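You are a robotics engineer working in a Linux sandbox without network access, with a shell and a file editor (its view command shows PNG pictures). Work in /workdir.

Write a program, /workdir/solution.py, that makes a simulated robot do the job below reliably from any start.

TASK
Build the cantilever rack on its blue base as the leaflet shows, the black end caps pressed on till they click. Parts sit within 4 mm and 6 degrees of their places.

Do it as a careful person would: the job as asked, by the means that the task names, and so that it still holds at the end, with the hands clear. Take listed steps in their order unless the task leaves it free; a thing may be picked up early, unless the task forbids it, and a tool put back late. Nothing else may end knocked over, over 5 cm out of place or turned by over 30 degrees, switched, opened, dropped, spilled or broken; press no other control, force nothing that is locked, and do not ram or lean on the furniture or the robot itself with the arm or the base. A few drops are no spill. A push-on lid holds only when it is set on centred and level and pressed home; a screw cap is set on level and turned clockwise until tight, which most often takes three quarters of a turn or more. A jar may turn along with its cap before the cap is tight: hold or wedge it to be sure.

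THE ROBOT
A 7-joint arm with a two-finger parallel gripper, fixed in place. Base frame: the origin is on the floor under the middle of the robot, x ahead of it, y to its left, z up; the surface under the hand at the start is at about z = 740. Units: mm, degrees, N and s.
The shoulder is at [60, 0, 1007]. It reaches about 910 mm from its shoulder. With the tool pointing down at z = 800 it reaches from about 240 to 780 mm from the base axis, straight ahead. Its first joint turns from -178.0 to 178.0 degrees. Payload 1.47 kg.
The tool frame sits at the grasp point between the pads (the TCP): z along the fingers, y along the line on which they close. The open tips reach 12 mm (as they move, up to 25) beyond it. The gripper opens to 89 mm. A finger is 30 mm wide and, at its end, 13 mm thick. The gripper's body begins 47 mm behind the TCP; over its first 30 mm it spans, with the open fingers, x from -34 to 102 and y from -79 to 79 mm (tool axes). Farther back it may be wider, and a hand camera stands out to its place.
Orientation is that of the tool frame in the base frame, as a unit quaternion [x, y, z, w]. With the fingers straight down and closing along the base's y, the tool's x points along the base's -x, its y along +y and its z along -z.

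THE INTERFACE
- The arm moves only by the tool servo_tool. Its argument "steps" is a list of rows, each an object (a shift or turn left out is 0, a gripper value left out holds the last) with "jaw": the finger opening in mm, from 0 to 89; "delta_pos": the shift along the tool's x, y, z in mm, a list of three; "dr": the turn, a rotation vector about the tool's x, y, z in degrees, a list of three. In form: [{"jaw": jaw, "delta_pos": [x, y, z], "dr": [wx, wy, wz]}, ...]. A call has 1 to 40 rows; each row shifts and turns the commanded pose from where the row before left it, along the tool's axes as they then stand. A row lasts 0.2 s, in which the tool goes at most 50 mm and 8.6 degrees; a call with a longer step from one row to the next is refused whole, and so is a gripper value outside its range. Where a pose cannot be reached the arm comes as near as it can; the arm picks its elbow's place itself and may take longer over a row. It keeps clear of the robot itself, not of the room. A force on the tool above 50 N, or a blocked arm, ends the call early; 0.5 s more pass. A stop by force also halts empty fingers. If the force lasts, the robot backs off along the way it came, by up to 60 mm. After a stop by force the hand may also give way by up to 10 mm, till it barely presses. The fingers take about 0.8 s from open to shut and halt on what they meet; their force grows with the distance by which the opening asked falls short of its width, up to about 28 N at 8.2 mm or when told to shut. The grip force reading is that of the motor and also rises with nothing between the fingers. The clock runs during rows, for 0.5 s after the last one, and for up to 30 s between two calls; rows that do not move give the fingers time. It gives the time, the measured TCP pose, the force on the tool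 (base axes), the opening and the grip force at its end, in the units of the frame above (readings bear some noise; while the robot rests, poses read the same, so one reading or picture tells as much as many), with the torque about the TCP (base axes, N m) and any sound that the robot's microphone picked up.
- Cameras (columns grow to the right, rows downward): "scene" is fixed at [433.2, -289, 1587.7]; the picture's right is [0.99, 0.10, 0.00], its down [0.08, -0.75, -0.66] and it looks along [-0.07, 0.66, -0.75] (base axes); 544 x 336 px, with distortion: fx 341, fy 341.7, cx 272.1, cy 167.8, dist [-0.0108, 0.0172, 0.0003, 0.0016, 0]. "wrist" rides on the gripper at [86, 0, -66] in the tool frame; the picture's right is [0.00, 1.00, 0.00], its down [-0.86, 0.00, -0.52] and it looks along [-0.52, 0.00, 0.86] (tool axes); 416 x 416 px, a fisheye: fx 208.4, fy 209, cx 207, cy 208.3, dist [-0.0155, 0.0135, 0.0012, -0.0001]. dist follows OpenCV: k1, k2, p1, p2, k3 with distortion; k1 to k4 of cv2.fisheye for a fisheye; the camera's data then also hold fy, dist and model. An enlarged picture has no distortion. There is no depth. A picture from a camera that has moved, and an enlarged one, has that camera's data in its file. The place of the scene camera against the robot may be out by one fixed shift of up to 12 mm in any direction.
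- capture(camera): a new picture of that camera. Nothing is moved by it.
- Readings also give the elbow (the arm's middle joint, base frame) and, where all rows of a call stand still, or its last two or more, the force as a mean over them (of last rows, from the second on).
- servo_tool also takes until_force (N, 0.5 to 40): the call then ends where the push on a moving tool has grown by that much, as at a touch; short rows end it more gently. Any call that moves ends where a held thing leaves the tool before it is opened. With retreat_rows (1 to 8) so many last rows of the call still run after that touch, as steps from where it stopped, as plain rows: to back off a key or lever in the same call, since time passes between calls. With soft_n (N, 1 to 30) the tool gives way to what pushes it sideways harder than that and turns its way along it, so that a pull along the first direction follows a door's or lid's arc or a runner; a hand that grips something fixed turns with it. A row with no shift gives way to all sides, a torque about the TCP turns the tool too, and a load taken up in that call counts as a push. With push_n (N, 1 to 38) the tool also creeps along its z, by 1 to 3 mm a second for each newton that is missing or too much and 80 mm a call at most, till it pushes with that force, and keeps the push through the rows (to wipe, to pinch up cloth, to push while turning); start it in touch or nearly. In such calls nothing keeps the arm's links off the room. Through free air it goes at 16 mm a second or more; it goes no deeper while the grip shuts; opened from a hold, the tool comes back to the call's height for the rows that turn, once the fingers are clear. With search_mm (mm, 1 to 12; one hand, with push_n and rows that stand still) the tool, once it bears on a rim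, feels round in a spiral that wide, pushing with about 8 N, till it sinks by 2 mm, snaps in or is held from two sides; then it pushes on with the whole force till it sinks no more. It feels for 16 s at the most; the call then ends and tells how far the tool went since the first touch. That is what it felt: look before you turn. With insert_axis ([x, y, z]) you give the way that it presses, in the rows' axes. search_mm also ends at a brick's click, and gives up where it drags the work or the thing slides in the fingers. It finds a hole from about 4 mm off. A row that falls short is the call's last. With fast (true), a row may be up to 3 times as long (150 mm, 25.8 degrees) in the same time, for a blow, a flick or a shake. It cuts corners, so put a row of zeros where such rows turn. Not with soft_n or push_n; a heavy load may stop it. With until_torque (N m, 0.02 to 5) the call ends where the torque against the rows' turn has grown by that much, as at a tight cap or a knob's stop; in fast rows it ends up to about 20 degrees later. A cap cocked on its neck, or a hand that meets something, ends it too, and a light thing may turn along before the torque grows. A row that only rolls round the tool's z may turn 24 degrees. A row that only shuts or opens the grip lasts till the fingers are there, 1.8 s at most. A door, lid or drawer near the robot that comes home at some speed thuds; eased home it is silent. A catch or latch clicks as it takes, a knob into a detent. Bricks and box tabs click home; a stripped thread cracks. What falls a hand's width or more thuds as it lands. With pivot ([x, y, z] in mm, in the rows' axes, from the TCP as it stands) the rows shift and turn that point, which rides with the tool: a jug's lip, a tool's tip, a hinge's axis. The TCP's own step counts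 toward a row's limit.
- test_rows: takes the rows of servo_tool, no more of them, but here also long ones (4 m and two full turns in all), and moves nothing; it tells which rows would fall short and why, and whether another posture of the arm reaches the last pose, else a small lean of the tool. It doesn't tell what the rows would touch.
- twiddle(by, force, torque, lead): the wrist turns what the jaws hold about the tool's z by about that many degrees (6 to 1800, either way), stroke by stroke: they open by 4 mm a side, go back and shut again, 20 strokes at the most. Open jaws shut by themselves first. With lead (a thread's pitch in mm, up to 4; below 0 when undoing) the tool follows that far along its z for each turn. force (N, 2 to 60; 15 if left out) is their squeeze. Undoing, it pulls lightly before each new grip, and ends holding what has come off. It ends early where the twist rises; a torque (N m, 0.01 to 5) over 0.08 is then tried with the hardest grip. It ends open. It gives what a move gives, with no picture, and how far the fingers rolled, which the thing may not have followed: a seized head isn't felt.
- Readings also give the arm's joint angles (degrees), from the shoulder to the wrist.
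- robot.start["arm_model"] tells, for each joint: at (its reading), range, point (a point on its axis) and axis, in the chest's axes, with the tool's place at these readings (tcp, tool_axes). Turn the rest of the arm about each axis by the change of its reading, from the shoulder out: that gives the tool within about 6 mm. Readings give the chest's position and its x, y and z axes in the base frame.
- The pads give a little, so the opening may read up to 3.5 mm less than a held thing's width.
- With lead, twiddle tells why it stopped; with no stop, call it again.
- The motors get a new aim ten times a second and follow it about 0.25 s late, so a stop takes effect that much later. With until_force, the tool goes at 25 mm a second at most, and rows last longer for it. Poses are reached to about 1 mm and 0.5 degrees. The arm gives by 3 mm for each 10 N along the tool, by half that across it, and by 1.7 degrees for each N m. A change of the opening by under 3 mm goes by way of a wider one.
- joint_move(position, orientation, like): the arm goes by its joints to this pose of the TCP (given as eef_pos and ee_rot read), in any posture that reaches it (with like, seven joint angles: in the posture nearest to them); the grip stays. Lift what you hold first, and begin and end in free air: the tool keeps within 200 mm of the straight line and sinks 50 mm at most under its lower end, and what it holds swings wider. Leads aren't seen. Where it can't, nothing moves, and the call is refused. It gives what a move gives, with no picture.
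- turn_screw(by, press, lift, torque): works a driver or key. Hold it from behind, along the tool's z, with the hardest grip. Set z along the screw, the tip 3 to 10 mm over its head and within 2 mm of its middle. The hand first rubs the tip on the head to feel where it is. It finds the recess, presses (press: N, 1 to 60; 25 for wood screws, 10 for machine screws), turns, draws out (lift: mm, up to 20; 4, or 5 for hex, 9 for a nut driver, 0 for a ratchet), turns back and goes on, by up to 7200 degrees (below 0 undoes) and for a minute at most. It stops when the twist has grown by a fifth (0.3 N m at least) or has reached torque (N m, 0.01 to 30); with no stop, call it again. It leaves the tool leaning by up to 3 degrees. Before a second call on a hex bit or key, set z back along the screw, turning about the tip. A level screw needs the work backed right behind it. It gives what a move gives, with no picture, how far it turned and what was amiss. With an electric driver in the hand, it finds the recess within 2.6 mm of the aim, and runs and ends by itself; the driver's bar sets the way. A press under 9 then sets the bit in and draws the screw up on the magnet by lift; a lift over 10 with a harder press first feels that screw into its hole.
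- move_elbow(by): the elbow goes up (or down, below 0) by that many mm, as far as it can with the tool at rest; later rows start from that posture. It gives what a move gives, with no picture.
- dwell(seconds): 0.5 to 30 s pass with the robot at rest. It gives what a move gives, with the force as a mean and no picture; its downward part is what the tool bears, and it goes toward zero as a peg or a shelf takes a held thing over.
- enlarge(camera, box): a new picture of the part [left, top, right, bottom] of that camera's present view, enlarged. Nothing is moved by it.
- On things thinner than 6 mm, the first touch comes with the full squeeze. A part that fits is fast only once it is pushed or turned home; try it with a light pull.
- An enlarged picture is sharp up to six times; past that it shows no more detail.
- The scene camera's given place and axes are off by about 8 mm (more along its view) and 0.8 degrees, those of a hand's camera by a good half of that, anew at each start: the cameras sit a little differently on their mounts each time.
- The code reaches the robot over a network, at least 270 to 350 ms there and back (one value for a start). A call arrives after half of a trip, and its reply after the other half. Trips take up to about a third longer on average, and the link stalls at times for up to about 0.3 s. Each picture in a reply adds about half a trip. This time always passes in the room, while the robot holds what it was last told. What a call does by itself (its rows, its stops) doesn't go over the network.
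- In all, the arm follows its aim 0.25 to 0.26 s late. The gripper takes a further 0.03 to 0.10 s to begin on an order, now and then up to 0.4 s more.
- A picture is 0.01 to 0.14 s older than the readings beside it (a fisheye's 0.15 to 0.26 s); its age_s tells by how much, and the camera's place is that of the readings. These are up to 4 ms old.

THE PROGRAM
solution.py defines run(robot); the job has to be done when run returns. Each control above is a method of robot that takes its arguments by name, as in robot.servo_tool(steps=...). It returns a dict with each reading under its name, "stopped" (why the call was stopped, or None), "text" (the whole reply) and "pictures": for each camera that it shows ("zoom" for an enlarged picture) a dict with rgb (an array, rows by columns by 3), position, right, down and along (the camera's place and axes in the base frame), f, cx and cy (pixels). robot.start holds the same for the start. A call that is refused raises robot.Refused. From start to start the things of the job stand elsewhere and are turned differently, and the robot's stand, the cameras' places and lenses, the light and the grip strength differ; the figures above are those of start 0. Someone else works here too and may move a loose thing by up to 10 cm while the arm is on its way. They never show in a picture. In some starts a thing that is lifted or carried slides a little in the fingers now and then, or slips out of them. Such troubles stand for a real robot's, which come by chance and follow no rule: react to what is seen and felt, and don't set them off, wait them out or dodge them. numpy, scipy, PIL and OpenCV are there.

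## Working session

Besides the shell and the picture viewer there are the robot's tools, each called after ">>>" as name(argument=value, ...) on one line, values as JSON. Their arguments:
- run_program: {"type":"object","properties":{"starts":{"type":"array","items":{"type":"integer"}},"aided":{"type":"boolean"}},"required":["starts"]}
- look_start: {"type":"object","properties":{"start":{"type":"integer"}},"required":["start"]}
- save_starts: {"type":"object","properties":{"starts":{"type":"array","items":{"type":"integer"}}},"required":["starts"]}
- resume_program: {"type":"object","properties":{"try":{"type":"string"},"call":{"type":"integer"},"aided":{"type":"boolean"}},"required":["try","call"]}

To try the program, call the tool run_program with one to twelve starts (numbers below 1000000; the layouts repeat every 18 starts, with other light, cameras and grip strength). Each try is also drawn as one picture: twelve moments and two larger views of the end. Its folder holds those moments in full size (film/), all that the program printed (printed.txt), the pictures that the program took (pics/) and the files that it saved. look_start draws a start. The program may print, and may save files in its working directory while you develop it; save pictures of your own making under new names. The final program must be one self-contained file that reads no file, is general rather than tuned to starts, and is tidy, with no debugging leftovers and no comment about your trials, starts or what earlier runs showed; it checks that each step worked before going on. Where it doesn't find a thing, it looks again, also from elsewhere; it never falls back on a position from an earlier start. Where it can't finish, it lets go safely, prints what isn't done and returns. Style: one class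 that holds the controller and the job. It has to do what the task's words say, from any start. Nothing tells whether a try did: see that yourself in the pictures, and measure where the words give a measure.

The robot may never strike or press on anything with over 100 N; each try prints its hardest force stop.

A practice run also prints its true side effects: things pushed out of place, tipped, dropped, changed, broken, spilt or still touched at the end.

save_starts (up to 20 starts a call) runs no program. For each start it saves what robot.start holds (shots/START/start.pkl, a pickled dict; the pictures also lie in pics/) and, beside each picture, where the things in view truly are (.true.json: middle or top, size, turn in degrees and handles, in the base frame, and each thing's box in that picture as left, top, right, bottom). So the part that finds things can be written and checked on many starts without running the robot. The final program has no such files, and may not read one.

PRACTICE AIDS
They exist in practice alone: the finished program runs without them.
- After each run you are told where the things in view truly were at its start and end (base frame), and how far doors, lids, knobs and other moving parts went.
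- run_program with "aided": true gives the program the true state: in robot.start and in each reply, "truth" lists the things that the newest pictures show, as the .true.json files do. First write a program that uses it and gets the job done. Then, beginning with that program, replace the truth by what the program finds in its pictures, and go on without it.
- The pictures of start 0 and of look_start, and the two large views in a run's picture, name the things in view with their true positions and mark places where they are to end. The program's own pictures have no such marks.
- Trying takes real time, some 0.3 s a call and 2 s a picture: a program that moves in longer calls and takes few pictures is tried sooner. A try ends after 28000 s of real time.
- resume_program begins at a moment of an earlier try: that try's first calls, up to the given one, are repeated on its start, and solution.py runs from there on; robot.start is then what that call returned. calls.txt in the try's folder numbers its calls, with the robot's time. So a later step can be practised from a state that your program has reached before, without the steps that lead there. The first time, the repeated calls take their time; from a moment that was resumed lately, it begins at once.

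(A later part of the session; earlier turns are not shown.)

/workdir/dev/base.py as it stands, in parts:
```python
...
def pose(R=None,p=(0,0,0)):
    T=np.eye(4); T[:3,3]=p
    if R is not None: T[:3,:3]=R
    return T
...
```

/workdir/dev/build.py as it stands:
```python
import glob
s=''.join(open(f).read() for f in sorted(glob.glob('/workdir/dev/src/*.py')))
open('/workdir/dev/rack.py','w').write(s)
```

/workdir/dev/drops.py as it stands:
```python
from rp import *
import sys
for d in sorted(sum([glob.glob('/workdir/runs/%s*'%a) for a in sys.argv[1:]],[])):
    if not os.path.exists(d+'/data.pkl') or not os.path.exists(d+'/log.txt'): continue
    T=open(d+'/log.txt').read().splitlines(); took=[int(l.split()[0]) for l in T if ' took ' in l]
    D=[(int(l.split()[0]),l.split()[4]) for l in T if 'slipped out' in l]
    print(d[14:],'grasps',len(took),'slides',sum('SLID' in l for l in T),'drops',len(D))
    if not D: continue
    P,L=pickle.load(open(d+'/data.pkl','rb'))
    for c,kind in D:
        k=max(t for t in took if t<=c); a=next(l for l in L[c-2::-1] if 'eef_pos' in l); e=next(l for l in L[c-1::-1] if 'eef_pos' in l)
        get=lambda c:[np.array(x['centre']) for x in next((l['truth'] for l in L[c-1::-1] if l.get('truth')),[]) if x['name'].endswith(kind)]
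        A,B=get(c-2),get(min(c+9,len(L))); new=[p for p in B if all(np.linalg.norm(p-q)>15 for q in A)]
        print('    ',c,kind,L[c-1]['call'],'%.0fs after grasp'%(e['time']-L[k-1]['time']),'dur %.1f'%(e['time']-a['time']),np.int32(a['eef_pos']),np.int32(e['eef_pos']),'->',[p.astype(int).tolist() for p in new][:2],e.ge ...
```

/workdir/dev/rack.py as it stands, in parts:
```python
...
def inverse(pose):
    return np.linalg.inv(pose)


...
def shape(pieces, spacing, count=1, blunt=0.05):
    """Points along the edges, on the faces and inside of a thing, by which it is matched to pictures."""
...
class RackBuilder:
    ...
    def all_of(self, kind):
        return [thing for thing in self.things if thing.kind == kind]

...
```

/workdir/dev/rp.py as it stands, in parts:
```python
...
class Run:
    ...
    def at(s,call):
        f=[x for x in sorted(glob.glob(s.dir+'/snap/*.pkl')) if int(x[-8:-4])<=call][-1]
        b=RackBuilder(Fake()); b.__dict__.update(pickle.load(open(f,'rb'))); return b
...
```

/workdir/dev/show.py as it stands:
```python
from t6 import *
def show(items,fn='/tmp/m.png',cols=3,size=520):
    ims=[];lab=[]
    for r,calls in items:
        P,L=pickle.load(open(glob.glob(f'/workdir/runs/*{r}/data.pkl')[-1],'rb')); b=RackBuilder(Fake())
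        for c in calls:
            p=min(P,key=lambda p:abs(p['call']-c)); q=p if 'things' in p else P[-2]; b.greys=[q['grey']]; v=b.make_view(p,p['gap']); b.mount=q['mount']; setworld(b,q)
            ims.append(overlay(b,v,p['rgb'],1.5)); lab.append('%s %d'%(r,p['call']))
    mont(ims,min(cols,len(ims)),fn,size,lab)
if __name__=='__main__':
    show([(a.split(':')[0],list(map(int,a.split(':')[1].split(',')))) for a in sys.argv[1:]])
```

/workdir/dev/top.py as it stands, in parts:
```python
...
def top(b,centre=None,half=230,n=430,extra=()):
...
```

```bash
cd /workdir/dev; cat src/b_shapes.py src/c_robot.py src/e_grasps.py
```

```text
# ---------------------------------------------------------------- the things of the job

GREY, BLUE, GREEN, ORANGE, YELLOW, BLACK, WOOD, OTHER, PRINT, HIDDEN, CLAIMED = range(11)


def piece(colour, x, y, z, bevel=(0, 0), rounding=0.0, circular=False):
    """A convex piece: a box or an upright cylinder, with rounded edges or a bevel below and above."""
    bounds = box(x, y, z)
    size = halves(bounds) - rounding
    angles = np.arange(12) * np.pi / 6
    ring = 1.02 * np.c_[np.cos(angles), np.sin(angles)] if circular else CORNERS[::2, :2]
    levels = {(-size[2], bevel[0]), (bevel[0] - size[2], 0), (size[2] - bevel[1], 0), (size[2], bevel[1])}
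    vertices = np.vstack([np.c_[ring * (size[:2] - inset), np.full(len(ring), h)] for h, inset in levels])
    return SimpleNamespace(colour=colour, box=bounds, rounding=rounding, vertices=vertices + bounds[:3, 3])


def shape(pieces, spacing, count=1, blunt=0.05):
    """Points along the edges, on the faces and inside of a thing, by which it is matched to pictures."""
    boxes = np.array([p.box for p in pieces])
    edges, faces = [], []
    random = np.random.default_rng(0)
    for number, part in enumerate(pieces):
        hull = ConvexHull(part.vertices)
        for corners, neighbours, plane in zip(hull.points[hull.simplices], hull.neighbors, hull.equations):
            area = np.linalg.norm(np.cross(corners[1] - corners[0], corners[2] - corners[0])) / 2
            mix = random.dirichlet((1, 1, 1), int(np.ceil(area / (1.5 * spacing) ** 2)))
            faces += [np.r_[m @ corners, plane[:3], area / len(mix), number] for m in mix]
            for k, other in enumerate(hull.equations[neighbours]):
                if plane[:3] @ other[:3] < 0.999 and tuple(plane) < tuple(other):
                    a, b = corners[k - 1], corners[k - 2]
                    n = max(1, round(np.linalg.norm(b - a) / spacing))
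                    edges += [np.r_[a + (b - a) * (i + 0.5) / n, unit(b - a), plane[:3], other[:3], number]
                              for i in range(n)]
    edges, faces = np.array(edges), np.array(faces)
    colours = np.array([p.colour for p in pieces])
    volumes = halves(boxes).prod(1) * (colours == colours[0])
    owners = random.choice(len(pieces), 400, p=volumes ** 0.7 / (volumes ** 0.7).sum())
    inside = moved(boxes[owners], random.uniform(-0.7, 0.7, (400, 1, 3)))[:, 0]
    corners = moved(boxes, CORNERS).reshape(-1, 3)
    return SimpleNamespace(
        count=count, blunt=blunt, boxes=boxes, colours=colours, corners=corners, inside=inside,
        vertices=np.vstack([p.vertices for p in pieces]), rounding=np.array([p.rounding for p in pieces]),
        centre=volumes @ boxes[:, :3, 3] / volumes.sum(), reach=np.linalg.norm(corners, axis=1).max(),
        edge=edges[:, :3], tangent=edges[:, 3:6], sides=edges[:, 6:12].reshape(-1, 2, 3),
        edge_piece=edges[:, 12].astype(int),
        face=faces[:, :3], normal=faces[:, 3:6], area=faces[:, 6], face_piece=faces[:, 7].astype(int))


SPIGOTS = (-90, 90)
FRONT_POCKETS = (-80, -2, 76)
BACK_POCKETS = (-60, 40)
SHAPES = {
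    'base': shape([piece(BLUE, (x - 16, x + 16), 80, (0, 22), rounding=1.5) for x in SPIGOTS]
                  + [piece(BLUE, 76, (y - 12.5, y + 12.5), (0, 21.3), rounding=1.5) for y in (-50, 50)]
                  + [piece(GREY, (x - 10, x + 10), (40, 60), (22, 62), bevel=(0, 2)) for x in SPIGOTS], 7),
    'upright': shape([piece(BLUE, 12.5, 12.5, 120)]
                     + [piece(GREY, 12, (-23, -12.5), (z - 26, z)) for z in FRONT_POCKETS]
                     + [piece(GREY, 12, (12.5, 23), (z - 26, z)) for z in BACK_POCKETS], 5, count=2),
    'tie': shape([piece(GREEN, 100, 7.5, (5.5, 20.5))]
                 + [piece(GREEN, (x - 8, x + 8), (-7.5, -1.5), (-20.5, 5.5), bevel=(1.5, 0)) for x in SPIGOTS],
                 4, count=2, blunt=0.24),
    'arm': shape([piece(ORANGE, 10, (-49, 49), (3, 23)),
                  piece(ORANGE, 8, (43, 49), (-23, 3), bevel=(1.5, 0))], 3, count=6, blunt=0.17),
    'pin': shape([piece(YELLOW, 7, 7, (-3, 19), bevel=(0, 1.5), circular=True),
                  piece(YELLOW, 4, 4, (-19, -3), bevel=(1.5, 0), circular=True)], 2.5, count=6),
    'cap': shape([piece(BLACK, 12.5, 12.5, (-2.5, 9.5), bevel=(0, 2)),
                  piece(BLACK, 10, 10, (-9.5, -2.5), bevel=(1, 0))], 2.5, count=2),
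    'arm holder': shape([piece(WOOD, 85, 135, (0, 8))]
                        + [piece(WOOD, 85, (y - 4, y + 4), (8, 36.5)) for y in (-77.2, -29.2, 57.8, 105.8)], 9),
    'tie holder': shape([piece(WOOD, 70, 48, (0, 8))]
                        + [piece(WOOD, (x - 5, x + 5), 48, (8, 27.5)) for x in (-55, 55)], 6),
    'upright holder': shape([piece(WOOD, 85, 45, (0, 18))]
                            + [piece(WOOD, (x - 9, x + 9), 9, (18, 36)) for x in (-42, 42)], 6),
    'pin holder': shape([piece(WOOD, 65, 45, (0, 22))], 6),
    'leaflet': shape([piece(PRINT, 210, (0, 297), (-3, 0))], 12),
}
LEAFLET_LEAN = shift(z=5) @ turn(x=60)
LEAFLET_PRINT = shift(10, -2)       # where the middle of the print lies against the sheet's foot
LEAFLET_BACK = inverse(LEAFLET_LEAN) @ np.array(
    [box(210, (0, 190), (0, 3))] + [box(135, (30 * k + 10, 190), (0, 52 * k + 10)) for k in range(1, 5)])
LEAFLET_TILES = np.array([box((x, x + 60), (y, y + 59.4), (-3, 0))
                          for x in range(-210, 210, 60) for y in 59.4 * np.arange(5)])
RACK_ROOM = box(110, 85, (0, 270))
HOLDERS = ('arm holder', 'upright holder', 'tie holder', 'pin holder')
PARTS = ('upright', 'tie', 'arm', 'pin', 'cap')


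# ---------------------------------------------------------------- the robot

JOINT_POINTS = np.array([[60, 0, 1007], [60, 0, 1007], [60, 0, 1300], [112.5, 0, 1300],
                         [35, 0, 1642.5], [35, 0, 1642.5], [-41, 0, 1739.5]])
TOOL_AT_ZERO = shift(-41, 0, 1889.25) @ turn(z=180)
JOINT_LOW = np.array([-175, -116, -175, -3, -175, -95, -175.0])
JOINT_HIGH = np.array([175, 118, 175, 171, 175, 178, 175.0])
LINKS = ((2, box((5, 165), 70, (1130, 1355))), (3, box((15, 162), (-120, 0), (1250, 1430))),
         (3, box((-12, 82), 47, (1350, 1530))), (4, box((-8, 78), (-108, 0), (1500, 1686))),
         (4, box((-8, 78), (0, 66), (1580, 1686))), (5, box((-84, 35), 48, (1595, 1712))))
POLE = box((-121, -69), (149, 201), (TABLE_Z, 1900))
COLUMN = box((-5, 125), 65, (TABLE_Z, 1070))
TABLE = box(600, 350, (0, 2 * TABLE_Z))
GROUND = box(1500, 1500, (TABLE_Z - 200, TABLE_Z))
CAMERA = shift(86.4, 0, -66.3) @ turn(y=-31.165) @ turn(z=90)
HAND = np.array([box(25, 51, (-75, -47)), box(38, 50, (-155, -75)), box(6, 80, (-90, -45)),
                 box((-54, -30), 17, (-122, -85)), shift(91, 0, -83) @ turn(y=-31) @ box(12.5, 12.5, 12.5),
                 shift(57, 0, -110) @ turn(y=-33) @ box(30, 5, 5), box(52, 52, (-190, -155))])
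WIDE_OPEN = 88.0


def fingertip(gap):
    """How far the fingers reach beyond the tool's origin at this opening."""
    return np.sqrt(55 ** 2 - (gap / 2 - 9) ** 2) - 29.7


def fingers(gap, stroke=0.0):
    """The boxes of both fingers in the tool's frame, from the tips back, as they shut by this stroke."""
    tip = max(fingertip(gap), fingertip(gap - stroke))
    steps = ((7.5, 10, 0), (12, 25, 10), (17, 42, 25), (31, 72, 42))
    return np.array([box(16, sorted((side * (gap - stroke) / 2, side * (gap / 2 + thick))), (tip - back, tip - front))
                     for thick, back, front in steps for side in (-1, 1)])


def link_poses(joints):
    """For each row of joint angles, how each of the seven links has moved from the zero posture."""
    angles = np.radians(joints)
    steps = np.tile(np.eye(4), (len(joints), 7, 1, 1))
    for k in range(7):
        i, j = (2, 0) if k % 2 else (0, 1)
        steps[:, k, i, i] = steps[:, k, j, j] = np.cos(angles[:, k])
        steps[:, k, j, i] = np.sin(angles[:, k])
        steps[:, k, i, j] = -steps[:, k, j, i]
        steps[:, k, :3, 3] = JOINT_POINTS[k] - steps[:, k, :3, :3] @ JOINT_POINTS[k]
        if k:
            steps[:, k] = steps[:, k - 1] @ steps[:, k]
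    return steps


def tool_poses(joints):
    return link_poses(joints)[:, 6] @ TOOL_AT_ZERO


def link_boxes(joints):
    links = link_poses(joints)
    return np.stack([links[:, k] @ bounds for k, bounds in LINKS], axis=1)


def solve_joints(targets, joints, rounds=14):
    """Joint angles for these tool poses near the given ones, and whether each pose is reached."""
    joints = np.array(joints, float)
    freedom = np.array([1, 1, 0.15, 1, 1, 1, 1])
    for _ in range(rounds):
        links = link_poses(joints)
        tool = links[:, 6] @ TOOL_AT_ZERO
        twist = np.cross(tool[:, :3, :3], targets[:, :3, :3], axis=1).sum(2) / 2
        error = np.c_[targets[:, :3, 3] - tool[:, :3, 3], 200 * twist]
        axes = np.stack([links[:, k, :3, 1 if k % 2 else 2] for k in range(7)], axis=1)
        pivots = np.einsum('nkij,kj->nki', links[:, :, :3, :3], JOINT_POINTS) + links[:, :, :3, 3]
        jacobian = np.concatenate([np.cross(axes, tool[:, None, :3, 3] - pivots), 200 * axes], axis=2)
        jacobian *= freedom[:, None]
        square = np.swapaxes(jacobian, 1, 2) @ jacobian + 30 * np.eye(6)
        step = np.degrees(jacobian @ np.linalg.solve(square, error[..., None]))[..., 0] * freedom
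        joints += step * np.minimum(1, 25 / (np.abs(step).max(1, keepdims=True) + 1e-9))
    error = tool_poses(joints) - targets
    joints[:, ::2] = (joints[:, ::2] + 180) % 360 - 180
    return joints, (np.abs(error[:, :3, 3]).max(1) < 0.5) & (np.abs(error[:, :3, :3]).max((1, 2)) < 0.005)


def first_guess(targets, swing):
    """Rough joint angles for tool poses, with the elbow swung aside."""
    joints = np.zeros((len(targets), 7))
    wrist = targets[:, :3, 3] - 247 * targets[:, :3, 2]
    offset = -76 * unit(np.cross(targets[:, :3, 2], turn(z=90)[:3, :3].dot((wrist - SHOULDER).T).T))
    for _ in range(3):
        centre = wrist - offset
        span = np.clip(np.linalg.norm(centre - SHOULDER, axis=1), 120, 640)
        joints[:, 3] = 180 - np.degrees(np.arccos((297.7 ** 2 + 351.2 ** 2 - span ** 2) / (2 * 297.7 * 351.2))) + 22.9
        joints[:, [0, 1, 4, 5, 6]], joints[:, 2] = 0, swing
        reach = moved(link_poses(joints)[:, 3], JOINT_POINTS[4:5])[:, 0] - SHOULDER
        rise = np.clip((centre[:, 2] - SHOULDER[2]) / np.hypot(reach[:, 0], reach[:, 2]), -1, 1)
        joints[:, 1] = np.degrees(np.arccos(rise) - np.arctan2(reach[:, 0], reach[:, 2]))
        joints[:, 0] = azimuth(centre) - azimuth(moved(link_poses(joints)[:, 3], JOINT_POINTS[4:5])[:, 0])
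        r = np.swapaxes(link_poses(joints)[:, 3, :3, :3], 1, 2) @ targets[:, :3, :3] @ TOOL_AT_ZERO[:3, :3].T
        joints[:, 4] = np.degrees(np.arctan2(r[:, 1, 2], r[:, 0, 2]))
        joints[:, 5] = np.degrees(np.arccos(np.clip(r[:, 2, 2], -1, 1)))
        joints[:, 6] = np.degrees(np.arctan2(r[:, 2, 1], -r[:, 2, 0]))
        offset = -76 * link_poses(joints)[:, 5, :3, 0]
    return joints


def awkwardness(joints):
    """A cost for postures near the joints' limits or near a straight elbow or wrist; infinite too near."""
    spare = np.minimum(joints - JOINT_LOW, JOINT_HIGH - joints).min(1)
    cost = (np.maximum(30 - spare, 0) / 12) ** 2 + (np.maximum(55 - joints[:, 3], 0) / 15) ** 2
    cost += (np.maximum(22 - joints[:, 5], 0) / 12) ** 2 + (joints[:, 2] / 45) ** 2
    cost += (np.maximum(-35 - joints[:, 1], 0) / 15) ** 2 + (joints[:, 4] / 150) ** 2
    return np.where((spare > 7) & (joints[:, 3] > 30) & (joints[:, 5] > 4), cost, np.inf)


def in_reach(targets):
    return np.linalg.norm(targets[:, :3, 3] - 247 * targets[:, :3, 2] - SHOULDER, axis=1) < 725


def postures(targets):
    """The most comfortable joint angles for each tool pose, and their cost."""
    best, cost = np.zeros((len(targets), 7)), np.full(len(targets), np.inf)
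    for swing in (0, 20, -20, 40, -40, 60, -60):
        todo = np.flatnonzero(in_reach(targets) & (cost > 0.5 + (swing / 45) ** 2))
        if len(todo):
            joints, reached = solve_joints(targets[todo], first_guess(targets[todo], swing), 10)
            price = np.where(reached, awkwardness(joints), np.inf)
            price += np.maximum(45 - clearance(link_boxes(joints), POLE[None], 45), 0) / 5
            better = price < cost[todo]
            best[todo[better]], cost[todo[better]] = joints[better], price[better]
    return best, cost



# ---------------------------------------------------------------- grasps, resting poses and places

PAD = np.array([(x, 0, z) for x in np.arange(-14, 15, 2.0) for z in np.arange(-12, 25, 2.0)])
PLAY = 9.0
DROP = 8.0
PINCH = shift(z=12)

# The least share of a part's outline that fits a picture, where the part is held and where it sits in the rack.
SHOWN = {'upright': 0.25, 'tie': 0.3, 'arm': 0.5, 'pin': 0, 'cap': 0}
SEATED = {'upright': 0.45, 'tie': 0.55, 'arm': 0.65, 'pin': 0.4, 'cap': 0.4}


def grasp_table(kind, weight, *ways):
    """Grasps of a part: the tool's pose in the part's frame, the width, the middle of the touch, and a cost.

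    Each way gives the box that is gripped, a frame in it with the fingers closing along y, the stops along z
    at which the pads may end, and an extra cost. Across, the pads end at the box's middle, at its far side
    or past it.
    """
    form, rows = SHAPES[kind], []
    for piece, spine, stops, extra in ways:
        half, thick, _ = np.abs((inverse(spine) @ piece)[:3, :3]).sum(1)
        tip, poses = fingertip(2 * thick), []
        for angle, stop, side in product(range(0, 360, 15), stops, (0, 180)):
            aside, along = np.round([np.sin(np.radians(angle)), np.cos(np.radians(angle))], 6)
            ends = np.array([0.5, half - 3]) - tip * abs(aside) - 16 * abs(along)
            z = stop - np.sign(along) * (tip * abs(along) + 16 * abs(aside))
            poses += [spine @ shift(x, 0, z) @ turn(y=angle) @ turn(z=side)
                      for x in np.unique(np.r_[np.sign(aside) * ends, -8 * aside])]
        poses = np.array(poses)
        pads = moved(poses, PAD)
        touch = (np.abs(moved(inverse(piece), pads)) < 1).all(2)
        area = 4 * touch.sum(1) + 1e-6
        middle = 4 * np.einsum('np,npj->nj', touch, pads) / area[:, None]
        spread = 4 * (np.linalg.norm(pads - middle[:, None], axis=2) * touch).sum(1) / area + 1e-6
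        cost = extra + 250 / area + 0.1 * weight * np.linalg.norm(middle - form.centre, axis=1) / spread
        lens = box_distance((poses @ CAMERA)[:, :3, 3], form.boxes).min(1)
        cost += (np.maximum(50 - lens, 0) / 12) ** 2
        free = (clearance(poses[:, None] @ fingers(2 * thick + 2), form.boxes, 1) > 0.5) & (lens > 25)
        free &= (clearance(poses[:, None] @ HAND, form.boxes, 6) > 5) & (area > 110)
        rows.append((poses[free], np.full(free.sum(), 2 * thick), middle[free], cost[free]))
    return [np.concatenate(column) for column in zip(*rows)]


def across(kind, stops, rolls=(0, 90)):
    return [(SHAPES[kind].boxes[0], SPINES[kind][0] @ turn(z=roll), stops, 0) for roll in rolls]


def over_pocket(top, side):
    return box(12, sorted((-12.5 * side, 23 * side)), (top - 26, top)), shift(0, 5.25 * side, top - 13), (-13, 13), 2


GRASPS = {'upright': grasp_table('upright', 4.3, *across('upright', (-95, -35, -10, 15, 35, 62, 82, 100)),
                                 over_pocket(FRONT_POCKETS[1], -1), over_pocket(BACK_POCKETS[1], 1)),
          'tie': grasp_table('tie', 1.4, *across('tie', 17.9 * np.arange(-4, 5))),
          'arm': grasp_table('arm', 1.2, *across('arm', range(-36, 37, 12)),
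                             (SHAPES['arm'].boxes[1], shift(0, 46, -10), (-12, -6, 4, 10), 3),
                             (box(10, (39, 49), 23), shift(y=44) @ turn(x=90), (-12, -8, 0), 5)),
          'pin': grasp_table('pin', 0.3, *across('pin', (-16, -9, -4, 0, 9), (0,))),
          'cap': grasp_table('cap', 0.3, *across('cap', (-7.5, -1.7, 2.5, 6.7), (0,)))}
SYMMETRIES = {'pin': [turn(z=angle) for angle in range(0, 180, 15)], 'cap': [turn(), turn(z=90)]}

# The ways in which each part can be set down, with a cost for those in which it stands less safely.
RESTS = {'upright': ((turn(), 0), (turn(y=90), 0), (turn(y=-90), 0), (turn(x=90), 1), (turn(x=-90), 1)),
         'tie': ((turn(x=90), 0), (turn(x=-90), 0), (turn(y=90), 2), (turn(y=-90), 2)),
         'arm': ((turn(x=15.6), 0), (turn(x=-90), 0), (turn(y=90), 0), (turn(y=-90), 0)),
         'pin': ((turn(), 1), (turn(y=90), 1), (turn(y=-90), 1)),
         'cap': ((turn(), 0), (turn(y=90), 1), (turn(y=-90), 1))}

# How deep each part goes into its place, and from where it comes to the mouth of that place.
DEPTHS = {'upright': 40, 'tie': 26, 'arm': 26, 'pin': 16, 'cap': 7}
TIPS = {'upright': (0, 0, -120), 'tie': (0, -4.5, -20.5), 'arm': (0, 46, -23), 'pin': (0, 0, -19), 'cap': (0, 0, -9.5)}
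LEADS = {'upright': (0, 0, 30), 'tie': (0, 45, 15), 'arm': (0, -40, 0), 'pin': (0, 0, 25), 'cap': (0, 0, 25)}


class Record(SimpleNamespace):
    """Named values that are equal only to themselves."""
    __eq__, __ne__, __hash__ = object.__eq__, object.__ne__, object.__hash__


def Slot(kind, *seats):
    return Record(kind=kind, seats=seats, part=None, misses=0)


def leaflet_steps():
    """The places in the rack, step by step. Each is given by its poses in the frames of what bears it."""
    base = Slot('base')
    posts = [Slot('upright', (base, shift(x, 50, 142))) for x in SPIGOTS]
    steps = [[base], posts]
    steps += [[Slot('tie', *[(post, shift(-x, 20.5, z - 5.5)) for post, x in zip(posts, SPIGOTS)])] for z in BACK_POCKETS]
    for z in FRONT_POCKETS:
        arms = [Slot('arm', (post, shift(0, -62, z - 3))) for post in posts]
        steps += [arms, [Slot('pin', (arm, shift(0, -39, 26))) for arm in arms]]
    return steps + [[Slot('cap', (post, shift(z=122.5))) for post in posts]]


def seat_of(slot):
    """The pose that a part has in this place."""
    poses = [(bearer.part.pose if bearer.part else seat_of(bearer)) @ seat for bearer, seat in slot.seats]
    if len(poses) == 1:
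        return poses[0]
    mouths = [moved(pose, np.array([[x, -4.5, 0]]))[0] for pose, x in zip(poses, SPIGOTS)]
    along = unit(mouths[1] - mouths[0])
    back = unit(np.cross(poses[0][:3, 2] + poses[1][:3, 2], along))
    return frame(np.array([along, back, np.cross(along, back)]).T, np.mean(mouths, axis=0)) @ shift(y=4.5)


def misfit(slot, pose):
    """How far a part at this pose is off its seat at the most, however it is turned where that makes no difference."""
    points = SHAPES[slot.kind].corners * ((0, 0, 1) if slot.kind in SYMMETRIES else 1)
    return np.linalg.norm(moved(pose - seat_of(slot), points), axis=1).max()


def rack_play(kind):
    """How firmly a part of the rack is held to its known pose: it can rock a little about its foot."""
    if kind == 'base':
        return firmness((2, 2, 0.2, 0.05, 0.05, 1))
    return firmness((0.4, 0.4, 0.4, 0.4, 0.4, 0.4), shift(*TIPS[kind]))


def way_in(kind, seat):
    """The shifts from its seat by which a part stands in the free air, at the mouth of its place, and home."""
    mouth = np.array([0, 0, DEPTHS[kind] + 3.0])
    return np.array([mouth + LEADS[kind], mouth, 0 * mouth]) @ seat[:3, :3].T


def displaced(poses, shifts):
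    """Each pose shifted by each of its shifts (poses by shifts)."""
    result = np.repeat(poses[:, None], shifts.shape[1], axis=1)
    result[..., :3, 3] += shifts
    return result


WAY_DOWN = np.array([60 * UP, 30 * UP, 0 * UP])


def slid(grip, slides):
    """The grips that come of these slides between the pads (x, y, z and a turn about y)."""
    steps = np.tile(np.eye(4), (len(slides), 1, 1))
    steps[:, :3, :3] = Rotation.from_rotvec(slides[:, 3:] * (0, 1, 0), degrees=True).as_matrix()
    steps[:, :3, 3] = slides[:, :3]
    return PINCH @ steps @ inverse(PINCH) @ grip


def standoff(tools):
    """Where the open hand stands before it goes in to a grasp, and after it has let go."""
    return shift(z=15) @ tools @ shift(z=-60)
```

```bash
cd /workdir/dev; export OMP_NUM_THREADS=1 OPENBLAS_NUM_THREADS=1; cat > t28.py <<'E'
from rp import *
from top import top
r=Run('023_start168')
I=[]
for c in (846,868,1474):
    b=r.at(c); t=min(b.all_of('pin'),key=lambda t:np.linalg.norm(t.pose[:3,3]-(380,332,748)))
    print(c,t.pose[:3,3],t.pose[:3,2], (inverse(b.steps[0][0].part.pose)@t.pose)[:3,2:].T)
    I.append(top(b,t.pose[:3,3],150))
cv2.imwrite('/tmp/m.png',np.hstack(I)[...,::-1])
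E
python3 t28.py; python3 show.py 023_start168:845,854,863 ; cp /tmp/m.png /tmp/m2.png; python3 t28.py >/dev/null; python3 -c "
import cv2,numpy as np
a=cv2.imread('/tmp/m.png');b=cv2.imread('/tmp/m2.png');b=cv2.resize(b,(a.shape[1],b.shape[0]*a.shape[1]//b.shape[1]));cv2.imwrite('/tmp/m.png',np.vstack([a,b]))"
```

```text
846 [385.78 333.12 747.96] [ 0.77 -0.64 -0.  ] [[ 1.    0.04 -0.  ]
 [-2.9  77.36  7.63]]
pin [311. 143. 759.] [ 0.02 -0.    1.  ] r 289
pin [619. -41. 747.] [1. 0. 0.] r 560
pin [386. 333. 748.] [-1.   -0.01 -0.  ] r 465
868 [378.46 331.82 749.12] [ 0.75 -0.66 -0.02] [[ 1.    0.01 -0.02]
 [-7.48 71.51  8.79]]
pin [311. 143. 759.] [ 0.02 -0.    1.  ] r 289
pin [619. -41. 747.] [1. 0. 0.] r 560
pin [378. 332. 749.] [-1.   -0.04 -0.02] r 459
1474 [378.3  331.96 748.91] [ 0.76 -0.65  0.04] [[ 1.    0.03  0.04]
 [-7.69 71.51  8.58]]
pin [378. 332. 749.] [-1.   -0.01  0.04] r 459
```

View /tmp/m.png

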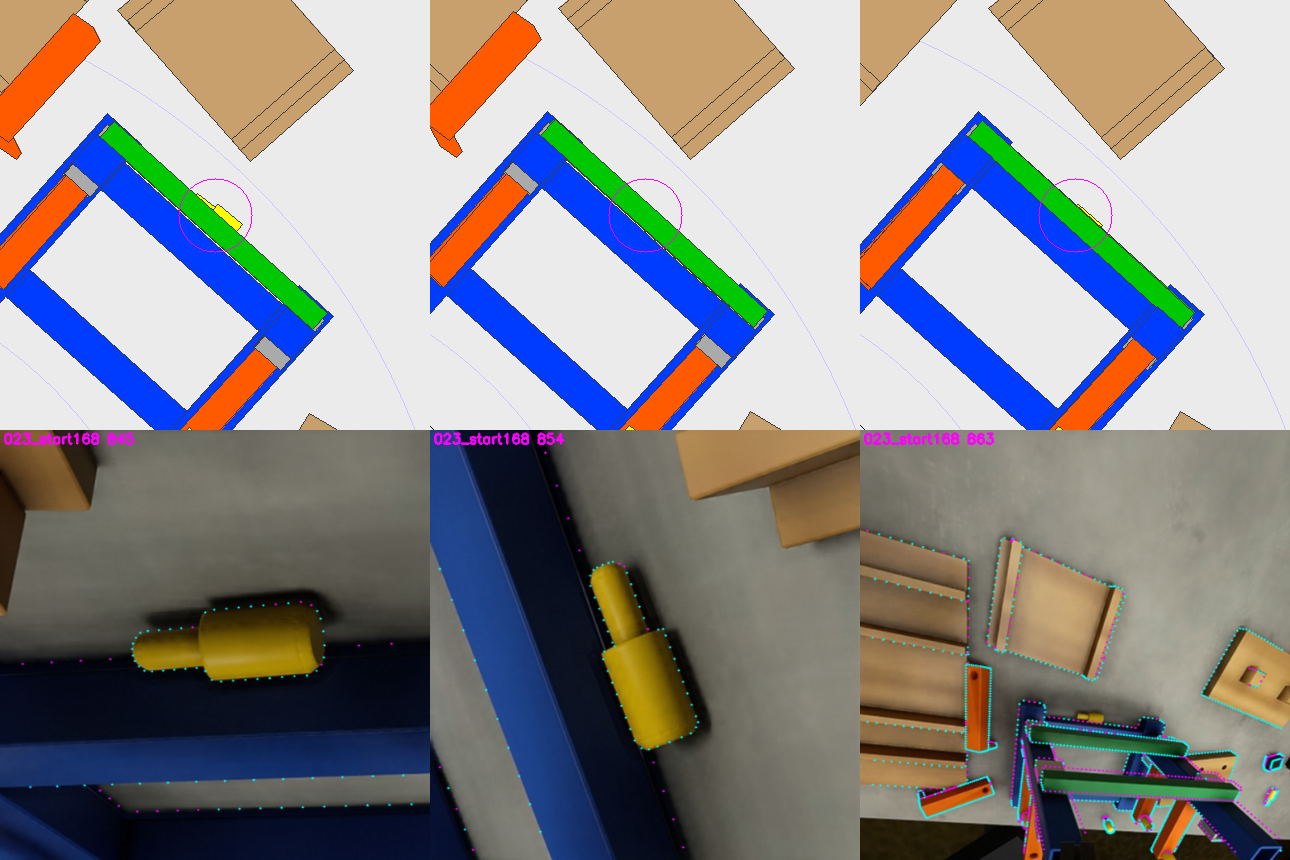

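```bash
cd /workdir/dev; python3 drops.py 0 2>&1 | grep -v "grasps [0-9]* slides [0-9]* drops 0" | cut -c1-170 | tail -50; cat src/h_move.py
```

```text
021_start149 grasps 31 slides 20 drops 2
     183 pin servo_tool 16s after grasp dur 2.3 [187 355 839] [185 352 805] -> [[173, 339, 747]] 
     1565 pin joint_move 157s after grasp dur 3.9 [169 489 975] [-174  444  844] -> [[-211, 423, 747]] 
021_start152 grasps 25 slides 4 drops 1
     132 arm servo_tool 19s after grasp dur 2.0 [ 455 -284  807] [ 455 -285  796] -> [[469, -264, 750]] 
021_start153 grasps 25 slides 2 drops 1
     170 upright servo_tool 6s after grasp dur 2.0 [698 -57 815] [679 -82 882] -> [] 
022_start158 grasps 19 slides 4 drops 1
     691 arm joint_move 81s after grasp dur 2.7 [634 -61 839] [530 -48 923] -> [[137, -252, 23]] thud
023_start167 grasps 59 slides 15 drops 2
     285 upright servo_tool 6s after grasp dur 2.6 [745 497 998] [ 747  497 1029] -> [] 
     1668 cap servo_tool 3s after grasp dur 1.0 [173 426 805] [173 426 805] -> [] 
023_start168 grasps 20 slides 7 drops 2
     530 tie joint_move 9s after grasp dur 3.3 [660 334 832] [553 341 919] -> [[640, 386, 747]] 
     819 pin joint_move 9s after grasp dur 3.4 [472 316 846] [ 408  254 1250] -> [[386, 333, 747]] thud
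    # ------------------------------------------------------------ moving

    def call(self, control, **arguments):
        reply = getattr(self.robot, control)(**arguments)
        self.resting = control in ('dwell', 'enlarge')
        self.heard += str(reply.get('heard', ''))
        if 'eef_pos' in reply:
            self.reading = reply
            self.tool = frame(Rotation.from_quat(reply['ee_rot']).as_matrix(), reply['eef_pos'] - self.bias)
            self.carry_along()
            if self.held and (reply['finger_gap'] < 3 or 'left the tool' in str(reply['stopped'])):
                lost, self.held = self.held, None
                self.forget(lost)
                raise Stuck(f'the {lost.kind} slipped out of the fingers')
        return reply

    def forget(self, thing):
        """Strike a thing from what is known, and note its spot for another look."""
        self.things.remove(thing)
        self.doubts.append(thing.pose[:3, 3].copy())
        if thing.slot:
            thing.slot.part = None

    def doubt_near(self, boxes, reach, *without):
        """Note the loose parts within reach of these boxes for another look, since they may be disturbed."""
        self.doubts += [thing.pose[:3, 3].copy() for thing in self.loose() if thing not in without
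                        and clearance((thing.pose @ SHAPES[thing.kind].boxes)[None], boxes, reach)[0] < reach]

    def carry_along(self):
        if self.held:
            self.held.pose = self.tool @ self.grip

    @property
    def joints(self):
        return np.array(self.reading['joint angles'], float)

    def obstacles(self, *without):
        """The boxes of all that stands on the table and around it, but these things and what is held."""
        boxes = [self.scenery(self.held, *without)[0], [POLE, COLUMN], self.reserved]
        return np.concatenate(boxes + [leaflet.pose @ LEAFLET_BACK for leaflet in self.all_of('leaflet')])

    def free_space(self, joints, enough):
        """How near the arm, the hand and what it holds come to anything in each posture."""
        body = np.concatenate([HAND, fingers(self.reading['finger_gap'])]
                              + ([self.grip @ SHAPES[self.held.kind].boxes] if self.held else []))
        obstacles = np.concatenate([self.obstacles(), [GROUND]])
        return np.minimum(clearance(tool_poses(joints)[:, None] @ body, obstacles, enough),
                          self.arm_space(joints, enough))

    def arm_space(self, joints, enough, *without):
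        obstacles = np.concatenate([self.obstacles(*without), [GROUND]])
        return clearance(link_boxes(joints), obstacles[(obstacles != COLUMN).any((1, 2))], enough)

    def is_free(self, start, end):
        """Whether the way between two postures, straight in the joints, keeps well clear of everything."""
        share = np.linspace(0, 1, int(np.abs(end - start).max() / 2.5) + 3)
        joints = start + share[:, None] * (end - start)
        space = self.free_space(joints, 30)
        places = tool_poses(joints)[:, :3, 3]
        need = np.minimum(space[0] - 1 + 0.1 * np.linalg.norm(places - places[0], axis=1),
                          space[-1] - 1 + 0.1 * np.linalg.norm(places - places[-1], axis=1))
        return (space >= np.minimum(need, 25)).all()

    def exposure(self, joints):
        """Roughly the chance that the held part would end on the floor if it fell in each posture."""
        places = (tool_poses(joints) @ self.grip)[:, :3, 3]
        return 0.5 * np.exp(np.minimum(-self.inset(places) / (15 + 0.45 * np.abs(places[:, 2] - TABLE_Z)), 0.7))

    def waypoints(self, ends):
        """Postures that lie scattered round two postures, above them and between them, and some with the arm drawn in."""
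        near = ends[0] + np.r_[np.zeros(36), np.ones(36), self.random.random(60)][:, None] * (ends[1] - ends[0])
        poses = tool_poses(near)
        poses[72:, 2, 3] = tool_poses(ends)[:, 2, 3].min()
        for pose, offset in zip(poses, self.random.uniform((-200, -150, 0), (240, 150, 400), (len(near), 3))):
            pose[:3, 3] += turn(z=azimuth(pose[:3, 3]))[:3, :3] @ offset * self.random.uniform(0.2, 1)
        guess = near.copy()
        guess[::2, 2] *= self.random.random(len(near) // 2)
        over, reached = solve_joints(poses, guess, 7)
        tucked = ends[0] + self.random.integers(0, 3, (16, 7)) / 2 * (ends[1] - ends[0])
        tucked[:, 1:4:2] = self.random.uniform((-30, 60), (15, 120), (16, 2))
        jittered = self.random.normal(np.repeat(ends, 16, axis=0), 9)
        nodes = np.vstack([over[reached & (np.abs(over - near).max(1) < 90)], tucked, jittered])
        return nodes[np.isfinite(awkwardness(nodes))]

    def route(self, goal, direct, effort):
        """A short free way from here to the posture goal; with a part in the hand, a low one over the table."""
        ends = np.array([self.joints, goal])
        if direct and not self.held and self.is_free(*ends):
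            return [goal]
        nodes = np.vstack([self.waypoints(ends) for _ in range(effort)])
        space = self.free_space(nodes, 60)
        nodes, cramp = np.vstack([ends, nodes[space > 26]]), np.r_[0, 0, 60 - space[space > 26]]
        length = np.linalg.norm((nodes[:, None] - nodes) * (1, 1, 1, 1, 0.4, 0.4, 0.2), axis=2) + 20
        if self.held:
            middles = self.exposure((nodes[:, None] + nodes).reshape(-1, 7) / 2).reshape(length.shape)
            length *= 1 + 4 * (4 * middles + middles.diagonal() + middles.diagonal()[:, None])
        length += 20 + cramp + cramp[:, None]
        if not direct:
            length[0, 1] = length[1, 0] = np.inf
        free = set()
        for _ in range(400):
            distance, previous = dijkstra(length, indices=0, return_predecessors=True)
            if np.isinf(distance[1]):
                break
            way = [1]
            while way[0]:
                way.insert(0, previous[way[0]])
            for i, j in sorted(set(zip(way, way[1:])) - free, key=min):
                if not self.is_free(nodes[i], nodes[j]):
                    length[i, j] = length[j, i] = np.inf
                    break
                free.add((i, j))
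            else:
                return list(nodes[way[1:]])
        return []

    def swing_to(self, goal):
        """Move the joints straight to this posture, in legs that keep near the straight line."""
        start = self.joints
        span = np.abs(goal - start).max()
        places = tool_poses(start + np.linspace(0, 1, 9)[:, None] * (goal - start))[:, :3, 3]
        bulge = np.linalg.norm(places - np.linspace(places[0], places[-1], 9), axis=1).max()
        if bulge < 110 and places[:, 2].min() > places[[0, -1], 2].min() - 25 and span < 170:
            pose = tool_poses(goal[None])[0]
            try:
                return span < 0.3 or self.check(self.call(
                    'joint_move', position=pose[:3, 3].tolist(), like=goal.tolist(),
                    orientation=Rotation.from_matrix(pose[:3, :3]).as_quat().tolist()))
            except self.robot.Refused:
                if span < 30:
                    raise
        self.swing_to((start + goal) / 2)
        return self.swing_to(goal)

    def check(self, reply):
        """A move that was to be free and was stopped has met something that isn't known."""
        if reply['stopped']:
            self.doubts.append(self.tool[:3, 3].copy())
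            raise Stuck(f"a move was stopped: {reply['stopped']}")

    def travel(self, goal):
        """Go to this posture by a free way."""
        direct = True
        for effort in (1, 1, 2, 3):
            try:
                for joints in self.route(goal, direct, effort):
                    self.swing_to(joints)
                    if (joints == goal).all():
                        return
            except self.robot.Refused:
                direct = False
        raise Stuck('there is no free way')

    def go(self, tool, like):
        """Bring the tool to this pose by a free way, in a posture like the given one."""
        joints, reached = solve_joints(tool[None], like[None])
        try:
            if not reached[0]:
                raise Stuck('a pose is out of reach')
            self.travel(joints[0])
        except Stuck:
            self.barred.append(like)
            raise

    def glide(self, *poses, pace=40.0, **options):
        """Move the tool through these poses on straight lines, at pace mm a row, then let it come to rest."""
        rows, last = [], self.tool
        for pose in poses:
            step = difference(last, pose)
            count = int(max(np.linalg.norm(step[:3]) / pace, np.linalg.norm(step[3:]) / 7)) + 1
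            for aim in [stepped(last, step * (k + 1) / count) for k in range(count)]:
                row = difference(last, aim).round(1)
                rows.append({'delta_pos': row[:3].tolist(), 'dr': row[3:].tolist()})
                last = stepped(last, row)
        rows.append({})
        for first in range(0, len(rows), 40):
            reply = self.call('servo_tool', steps=rows[first:first + 40], **options)
            if reply['stopped']:
                break
        return reply

    def set_jaw(self, gap):
        return self.call('servo_tool', steps=[{'jaw': float(gap)}])

    # ------------------------------------------------------------ looking

    def photograph(self, points, least=26):
        """An enlarged picture of these points from where the hand is."""
        if not self.resting:
            self.call('dwell', seconds=0.5)
        lens = self.robot.start['pictures']['wrist']
        shown = np.isinf(ray_hits(self.mount[:3, 3], moved(inverse(self.tool), points), HAND[:3])).all(1)
        local = moved(inverse(self.tool @ self.mount), points[shown] if shown.any() else points)
        angle = np.arctan2(np.hypot(*local[:, :2].T), local[:, 2])
        pixels = unit(local[:, :2]) * angle[:, None] * lens['f'] + (lens['cx'], lens['cy'])
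        half = np.clip(np.ptp(pixels, axis=0).max() / 2, least, 0.68 * lens['f'])
        middle = np.clip((pixels.min(0) + pixels.max(0)) / 2, half, np.array(lens['rgb'].shape[1::-1]) - half)
        reply = self.call('enlarge', camera='wrist', box=np.r_[middle - half, middle + half].astype(int).tolist())
        view = self.make_view(reply['pictures']['zoom'], self.reading['finger_gap'])
        self.bias += 0.3 * (self.tool - view.tool)[:3, 3]
        self.tool = view.tool
        self.carry_along()
        return view

    def look(self, centre, reach, earlier=(), distances=(300, 380, 460), leans=(12, 24, 36), rolls=(0,), near=None):
        """Picture a disc from a free place, and from another side than the earlier views do."""
        poses, slants = [], []
        for distance, lean, heading, roll in product(distances, leans, range(0, 360, 30), rolls):
            back = (turn(z=heading) @ turn(y=lean))[:3, 2]
            place = centre + distance * back
            outward = turn(z=azimuth(place) + roll)[:3, 0]
            side = unit(np.cross(outward, back))
            axes = np.array([np.cross(back, side), side, -back]).T
            poses.append(frame(axes, place) @ turn(y=min(20, 2500 / reach + 3)) @ shift(*-CAMERA[:3, 3]))
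            slants.append(np.r_[back, distance])
        slants = np.array(slants)
        joints, cost = postures(np.array(poses))
        cost += slants[:, 3] / 150 + np.abs(joints - (self.joints if near is None else near)).max(1) / 90
        cost += 2 * (slants[:, 2] > np.cos(np.radians(min(leans) + 1)))
        for view in earlier:
            parallax = np.degrees(np.arccos(slants[:, :3] @ unit((view.tool @ CAMERA)[:3, 3] - centre) * 0.9999))
            cost += (np.maximum(45 - parallax, 0) / 18) ** 2
        tall = self.scenery(self.held)[0]
        tall = tall[box_distance(centre[None], tall)[0] > 25]
        if len(tall):
            hits = ray_hits(centre, centre + slants[:, :3], tall @ np.diag([1.2, 1.2, 1.2, 1]))
            cost += 5 * (hits.min(1) < slants[:, 3])
        good = np.flatnonzero(np.isfinite(cost))
        good = good[self.free_space(joints[good], 30) >= 30]
        for k in good[np.argsort(cost[good])][:4]:
            try:
                self.travel(joints[k])
            except Stuck:
                continue
            return [self.photograph(centre + reach * np.r_[np.eye(3)[:2], -np.eye(3)[:2]] @ unit(poses[k][:3, :3].T))]
        return []

    def look_round(self, centre, reach, sides, **options):
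        views = []
        for _ in range(sides):
            views += self.look(centre, reach, views, **options)
        return views
```

```bash
cd /workdir/dev; export OMP_NUM_THREADS=1 OPENBLAS_NUM_THREADS=1; cat src/a_geometry.py | sed -n 1,140p; cat ed.py
```

```text
"""Build the cantilever rack on its base, in the order of the leaflet.

The wrist camera finds every part, holder and obstacle by fitting its known shape to the pictures. Each
part is then gripped in a way that suits its place in the rack (it is set down and gripped anew where it
lies badly), measured in the fingers, and fed into its place by sight and feel.

Lengths are in mm, angles in degrees and forces in N. A pose is a 4 x 4 matrix; so is a box, which maps the
cube from -1 to 1 to the space that it fills.
"""
from itertools import product
from types import SimpleNamespace

import cv2
import numpy as np
from scipy.linalg import block_diag
from scipy.sparse.csgraph import dijkstra
from scipy.spatial import ConvexHull
from scipy.spatial.transform import Rotation

TABLE_Z = 740.0
SHOULDER = np.array([60.0, 0.0, 1007.0])
UP = np.array([0.0, 0.0, 1.0])
CORNERS = np.array(list(product((-1.0, 1.0), repeat=3)))


# ---------------------------------------------------------------- poses and boxes

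def frame(rotation=np.eye(3), position=(0, 0, 0)):
    pose = np.eye(4)
    pose[:3, :3], pose[:3, 3] = rotation, position
    return pose


def shift(x=0.0, y=0.0, z=0.0):
    return frame(position=(x, y, z))


def turn(x=0.0, y=0.0, z=0.0):
    """The pose that turns by this rotation vector."""
    return frame(cv2.Rodrigues(np.radians([x, y, z], dtype=float))[0])


def inverse(pose):
    return np.linalg.inv(pose)


def moved(pose, points):
    return points @ np.swapaxes(pose[..., :3, :3], -1, -2) + pose[..., None, :3, 3]


def unit(vectors):
    return vectors / (np.linalg.norm(vectors, axis=-1, keepdims=True) + 1e-9)


def difference(a, b):
    """The shift and the rotation vector that take pose a to pose b, in the axes of a."""
    step = inverse(a) @ b
    return np.r_[step[:3, 3], Rotation.from_matrix(step[:3, :3]).as_rotvec(degrees=True)]


def stepped(pose, step):
    return pose @ shift(*step[:3]) @ turn(*step[3:])


def levelled(pose):
    """The same place and heading, flat on the table."""
    return shift(*pose[:2, 3], TABLE_Z) @ turn(z=np.degrees(np.arctan2(pose[1, 0], pose[0, 0])))


def azimuth(point):
    return np.degrees(np.arctan2(point[..., 1] - SHOULDER[1], point[..., 0] - SHOULDER[0]))


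def radius(point):
    return np.linalg.norm(point[..., :2] - SHOULDER[:2], axis=-1)


def box(x, y, z):
    """The box that spans these ranges; a single number stands for a range about zero."""
    spans = np.array([(-s, s) if np.isscalar(s) else s for s in (x, y, z)], float)
    return frame(np.diag(np.ptp(spans, axis=1) / 2), spans.mean(1))


def halves(boxes):
    return np.linalg.norm(boxes[..., :3, :3], axis=-2)


def box_distance(points, boxes):
    """How far each point is from each box (points by boxes); below zero inside."""
    size = halves(boxes)
    axes = boxes[:, :3, :3] / size[:, None]
    local = points @ axes.transpose(1, 0, 2).reshape(3, -1)
    out = np.abs(local.reshape(len(points), -1, 3) - np.einsum('mi,mij->mj', boxes[:, :3, 3], axes)) - size
    return np.linalg.norm(np.maximum(out, 0), axis=2) + np.minimum(out.max(2), 0)


def box_gaps(first, second):
    """The gap between the boxes of each pair, by separating axes; below zero where they overlap."""
    a, b = halves(first), halves(second)
    axes = np.swapaxes(first[:, :3, :3] / a[:, None], 1, 2)
    r = axes @ (second[:, :3, :3] / b[:, None])
    t = np.einsum('nij,nj->ni', axes, second[:, :3, 3] - first[:, :3, 3])
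    q = np.abs(r)
    gap = np.maximum((np.abs(t) - a - np.einsum('nij,nj->ni', q, b)).max(1),
                     (np.abs(np.einsum('ni,nij->nj', t, r)) - b - np.einsum('ni,nij->nj', a, q)).max(1))
    after, before = [1, 2, 0], [2, 0, 1]
    across = (np.abs(t[:, before, None] * r[:, after] - t[:, after, None] * r[:, before])
              - a[:, after, None] * q[:, before] - a[:, before, None] * q[:, after]
              - b[:, None, after] * q[:, :, before] - b[:, None, before] * q[:, :, after])
    length = np.sqrt(np.maximum(1 - r * r, 1e-9))
    return np.maximum(gap, np.where(length > 0.05, across / length, -np.inf).max((1, 2)))


def clearance(bodies, obstacles, enough):
    """The least gap between each body (a row of boxes) and the obstacles, or enough if it is wider."""
    result = np.full(len(bodies), float(enough))
    if len(bodies) == 0 or len(obstacles) == 0:
        return result
    flat = bodies.reshape(-1, 4, 4)
    centres, reach = flat[:, :3, 3], np.linalg.norm(halves(flat), axis=1) + enough
    low, high = (centres - reach[:, None]).min(0), (centres + reach[:, None]).max(0)
    extent = np.abs(obstacles[:, :3, :3]).sum(2)
    obstacles = obstacles[((obstacles[:, :3, 3] + extent > low) & (obstacles[:, :3, 3] - extent < high)).all(1)]
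    for start in range(0, len(flat) if len(obstacles) else 0, 4000):
        some = slice(start, start + 4000)
        i, j = np.nonzero(box_distance(centres[some], obstacles) < reach[some, None])
        np.minimum.at(result, (i + start) // bodies.shape[1], box_gaps(flat[i + start], obstacles[j]))
    return result


def ray_hits(origin, targets, boxes):
    """How far the ray towards each target goes before it enters each box (targets by boxes)."""
    local = inverse(boxes).astype(np.float32)
    start = local[:, :3, :3] @ origin.astype(np.float32) + local[:, :3, 3]
    pace = local[:, :3, :3] @ unit(targets - origin).T.astype(np.float32)
    pace[np.abs(pace) < 1e-9] = 1e-9
    middle, half = -start[..., None] / pace, 1 / np.abs(pace)
    enter, leave = (middle - half).max(1), (middle + half).min(1)
    return np.where((enter < leave) & (enter > 0), enter, np.inf).T

def sub(f,a,b):
    import glob
    f,=glob.glob('/workdir/dev/src/%s_*.py'%f[0]); s=open(f).read(); assert s.count(a)==1,(f,s.count(a),a); open(f,'w').write(s.replace(a,b))
def cut(f,a,b,new):
    import glob
    f,=glob.glob('/workdir/dev/src/%s_*.py'%f[0]); s=open(f).read(); assert s.count(a)==1,(f,s.count(a),a); i=s.index(a); j=s.index(b,i+1) if b else len(s); open(f,'w').write(s[:i]+new+s[j:])
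import atexit; atexit.register(lambda:exec(open('/workdir/dev/build.py').read(),{}))
```

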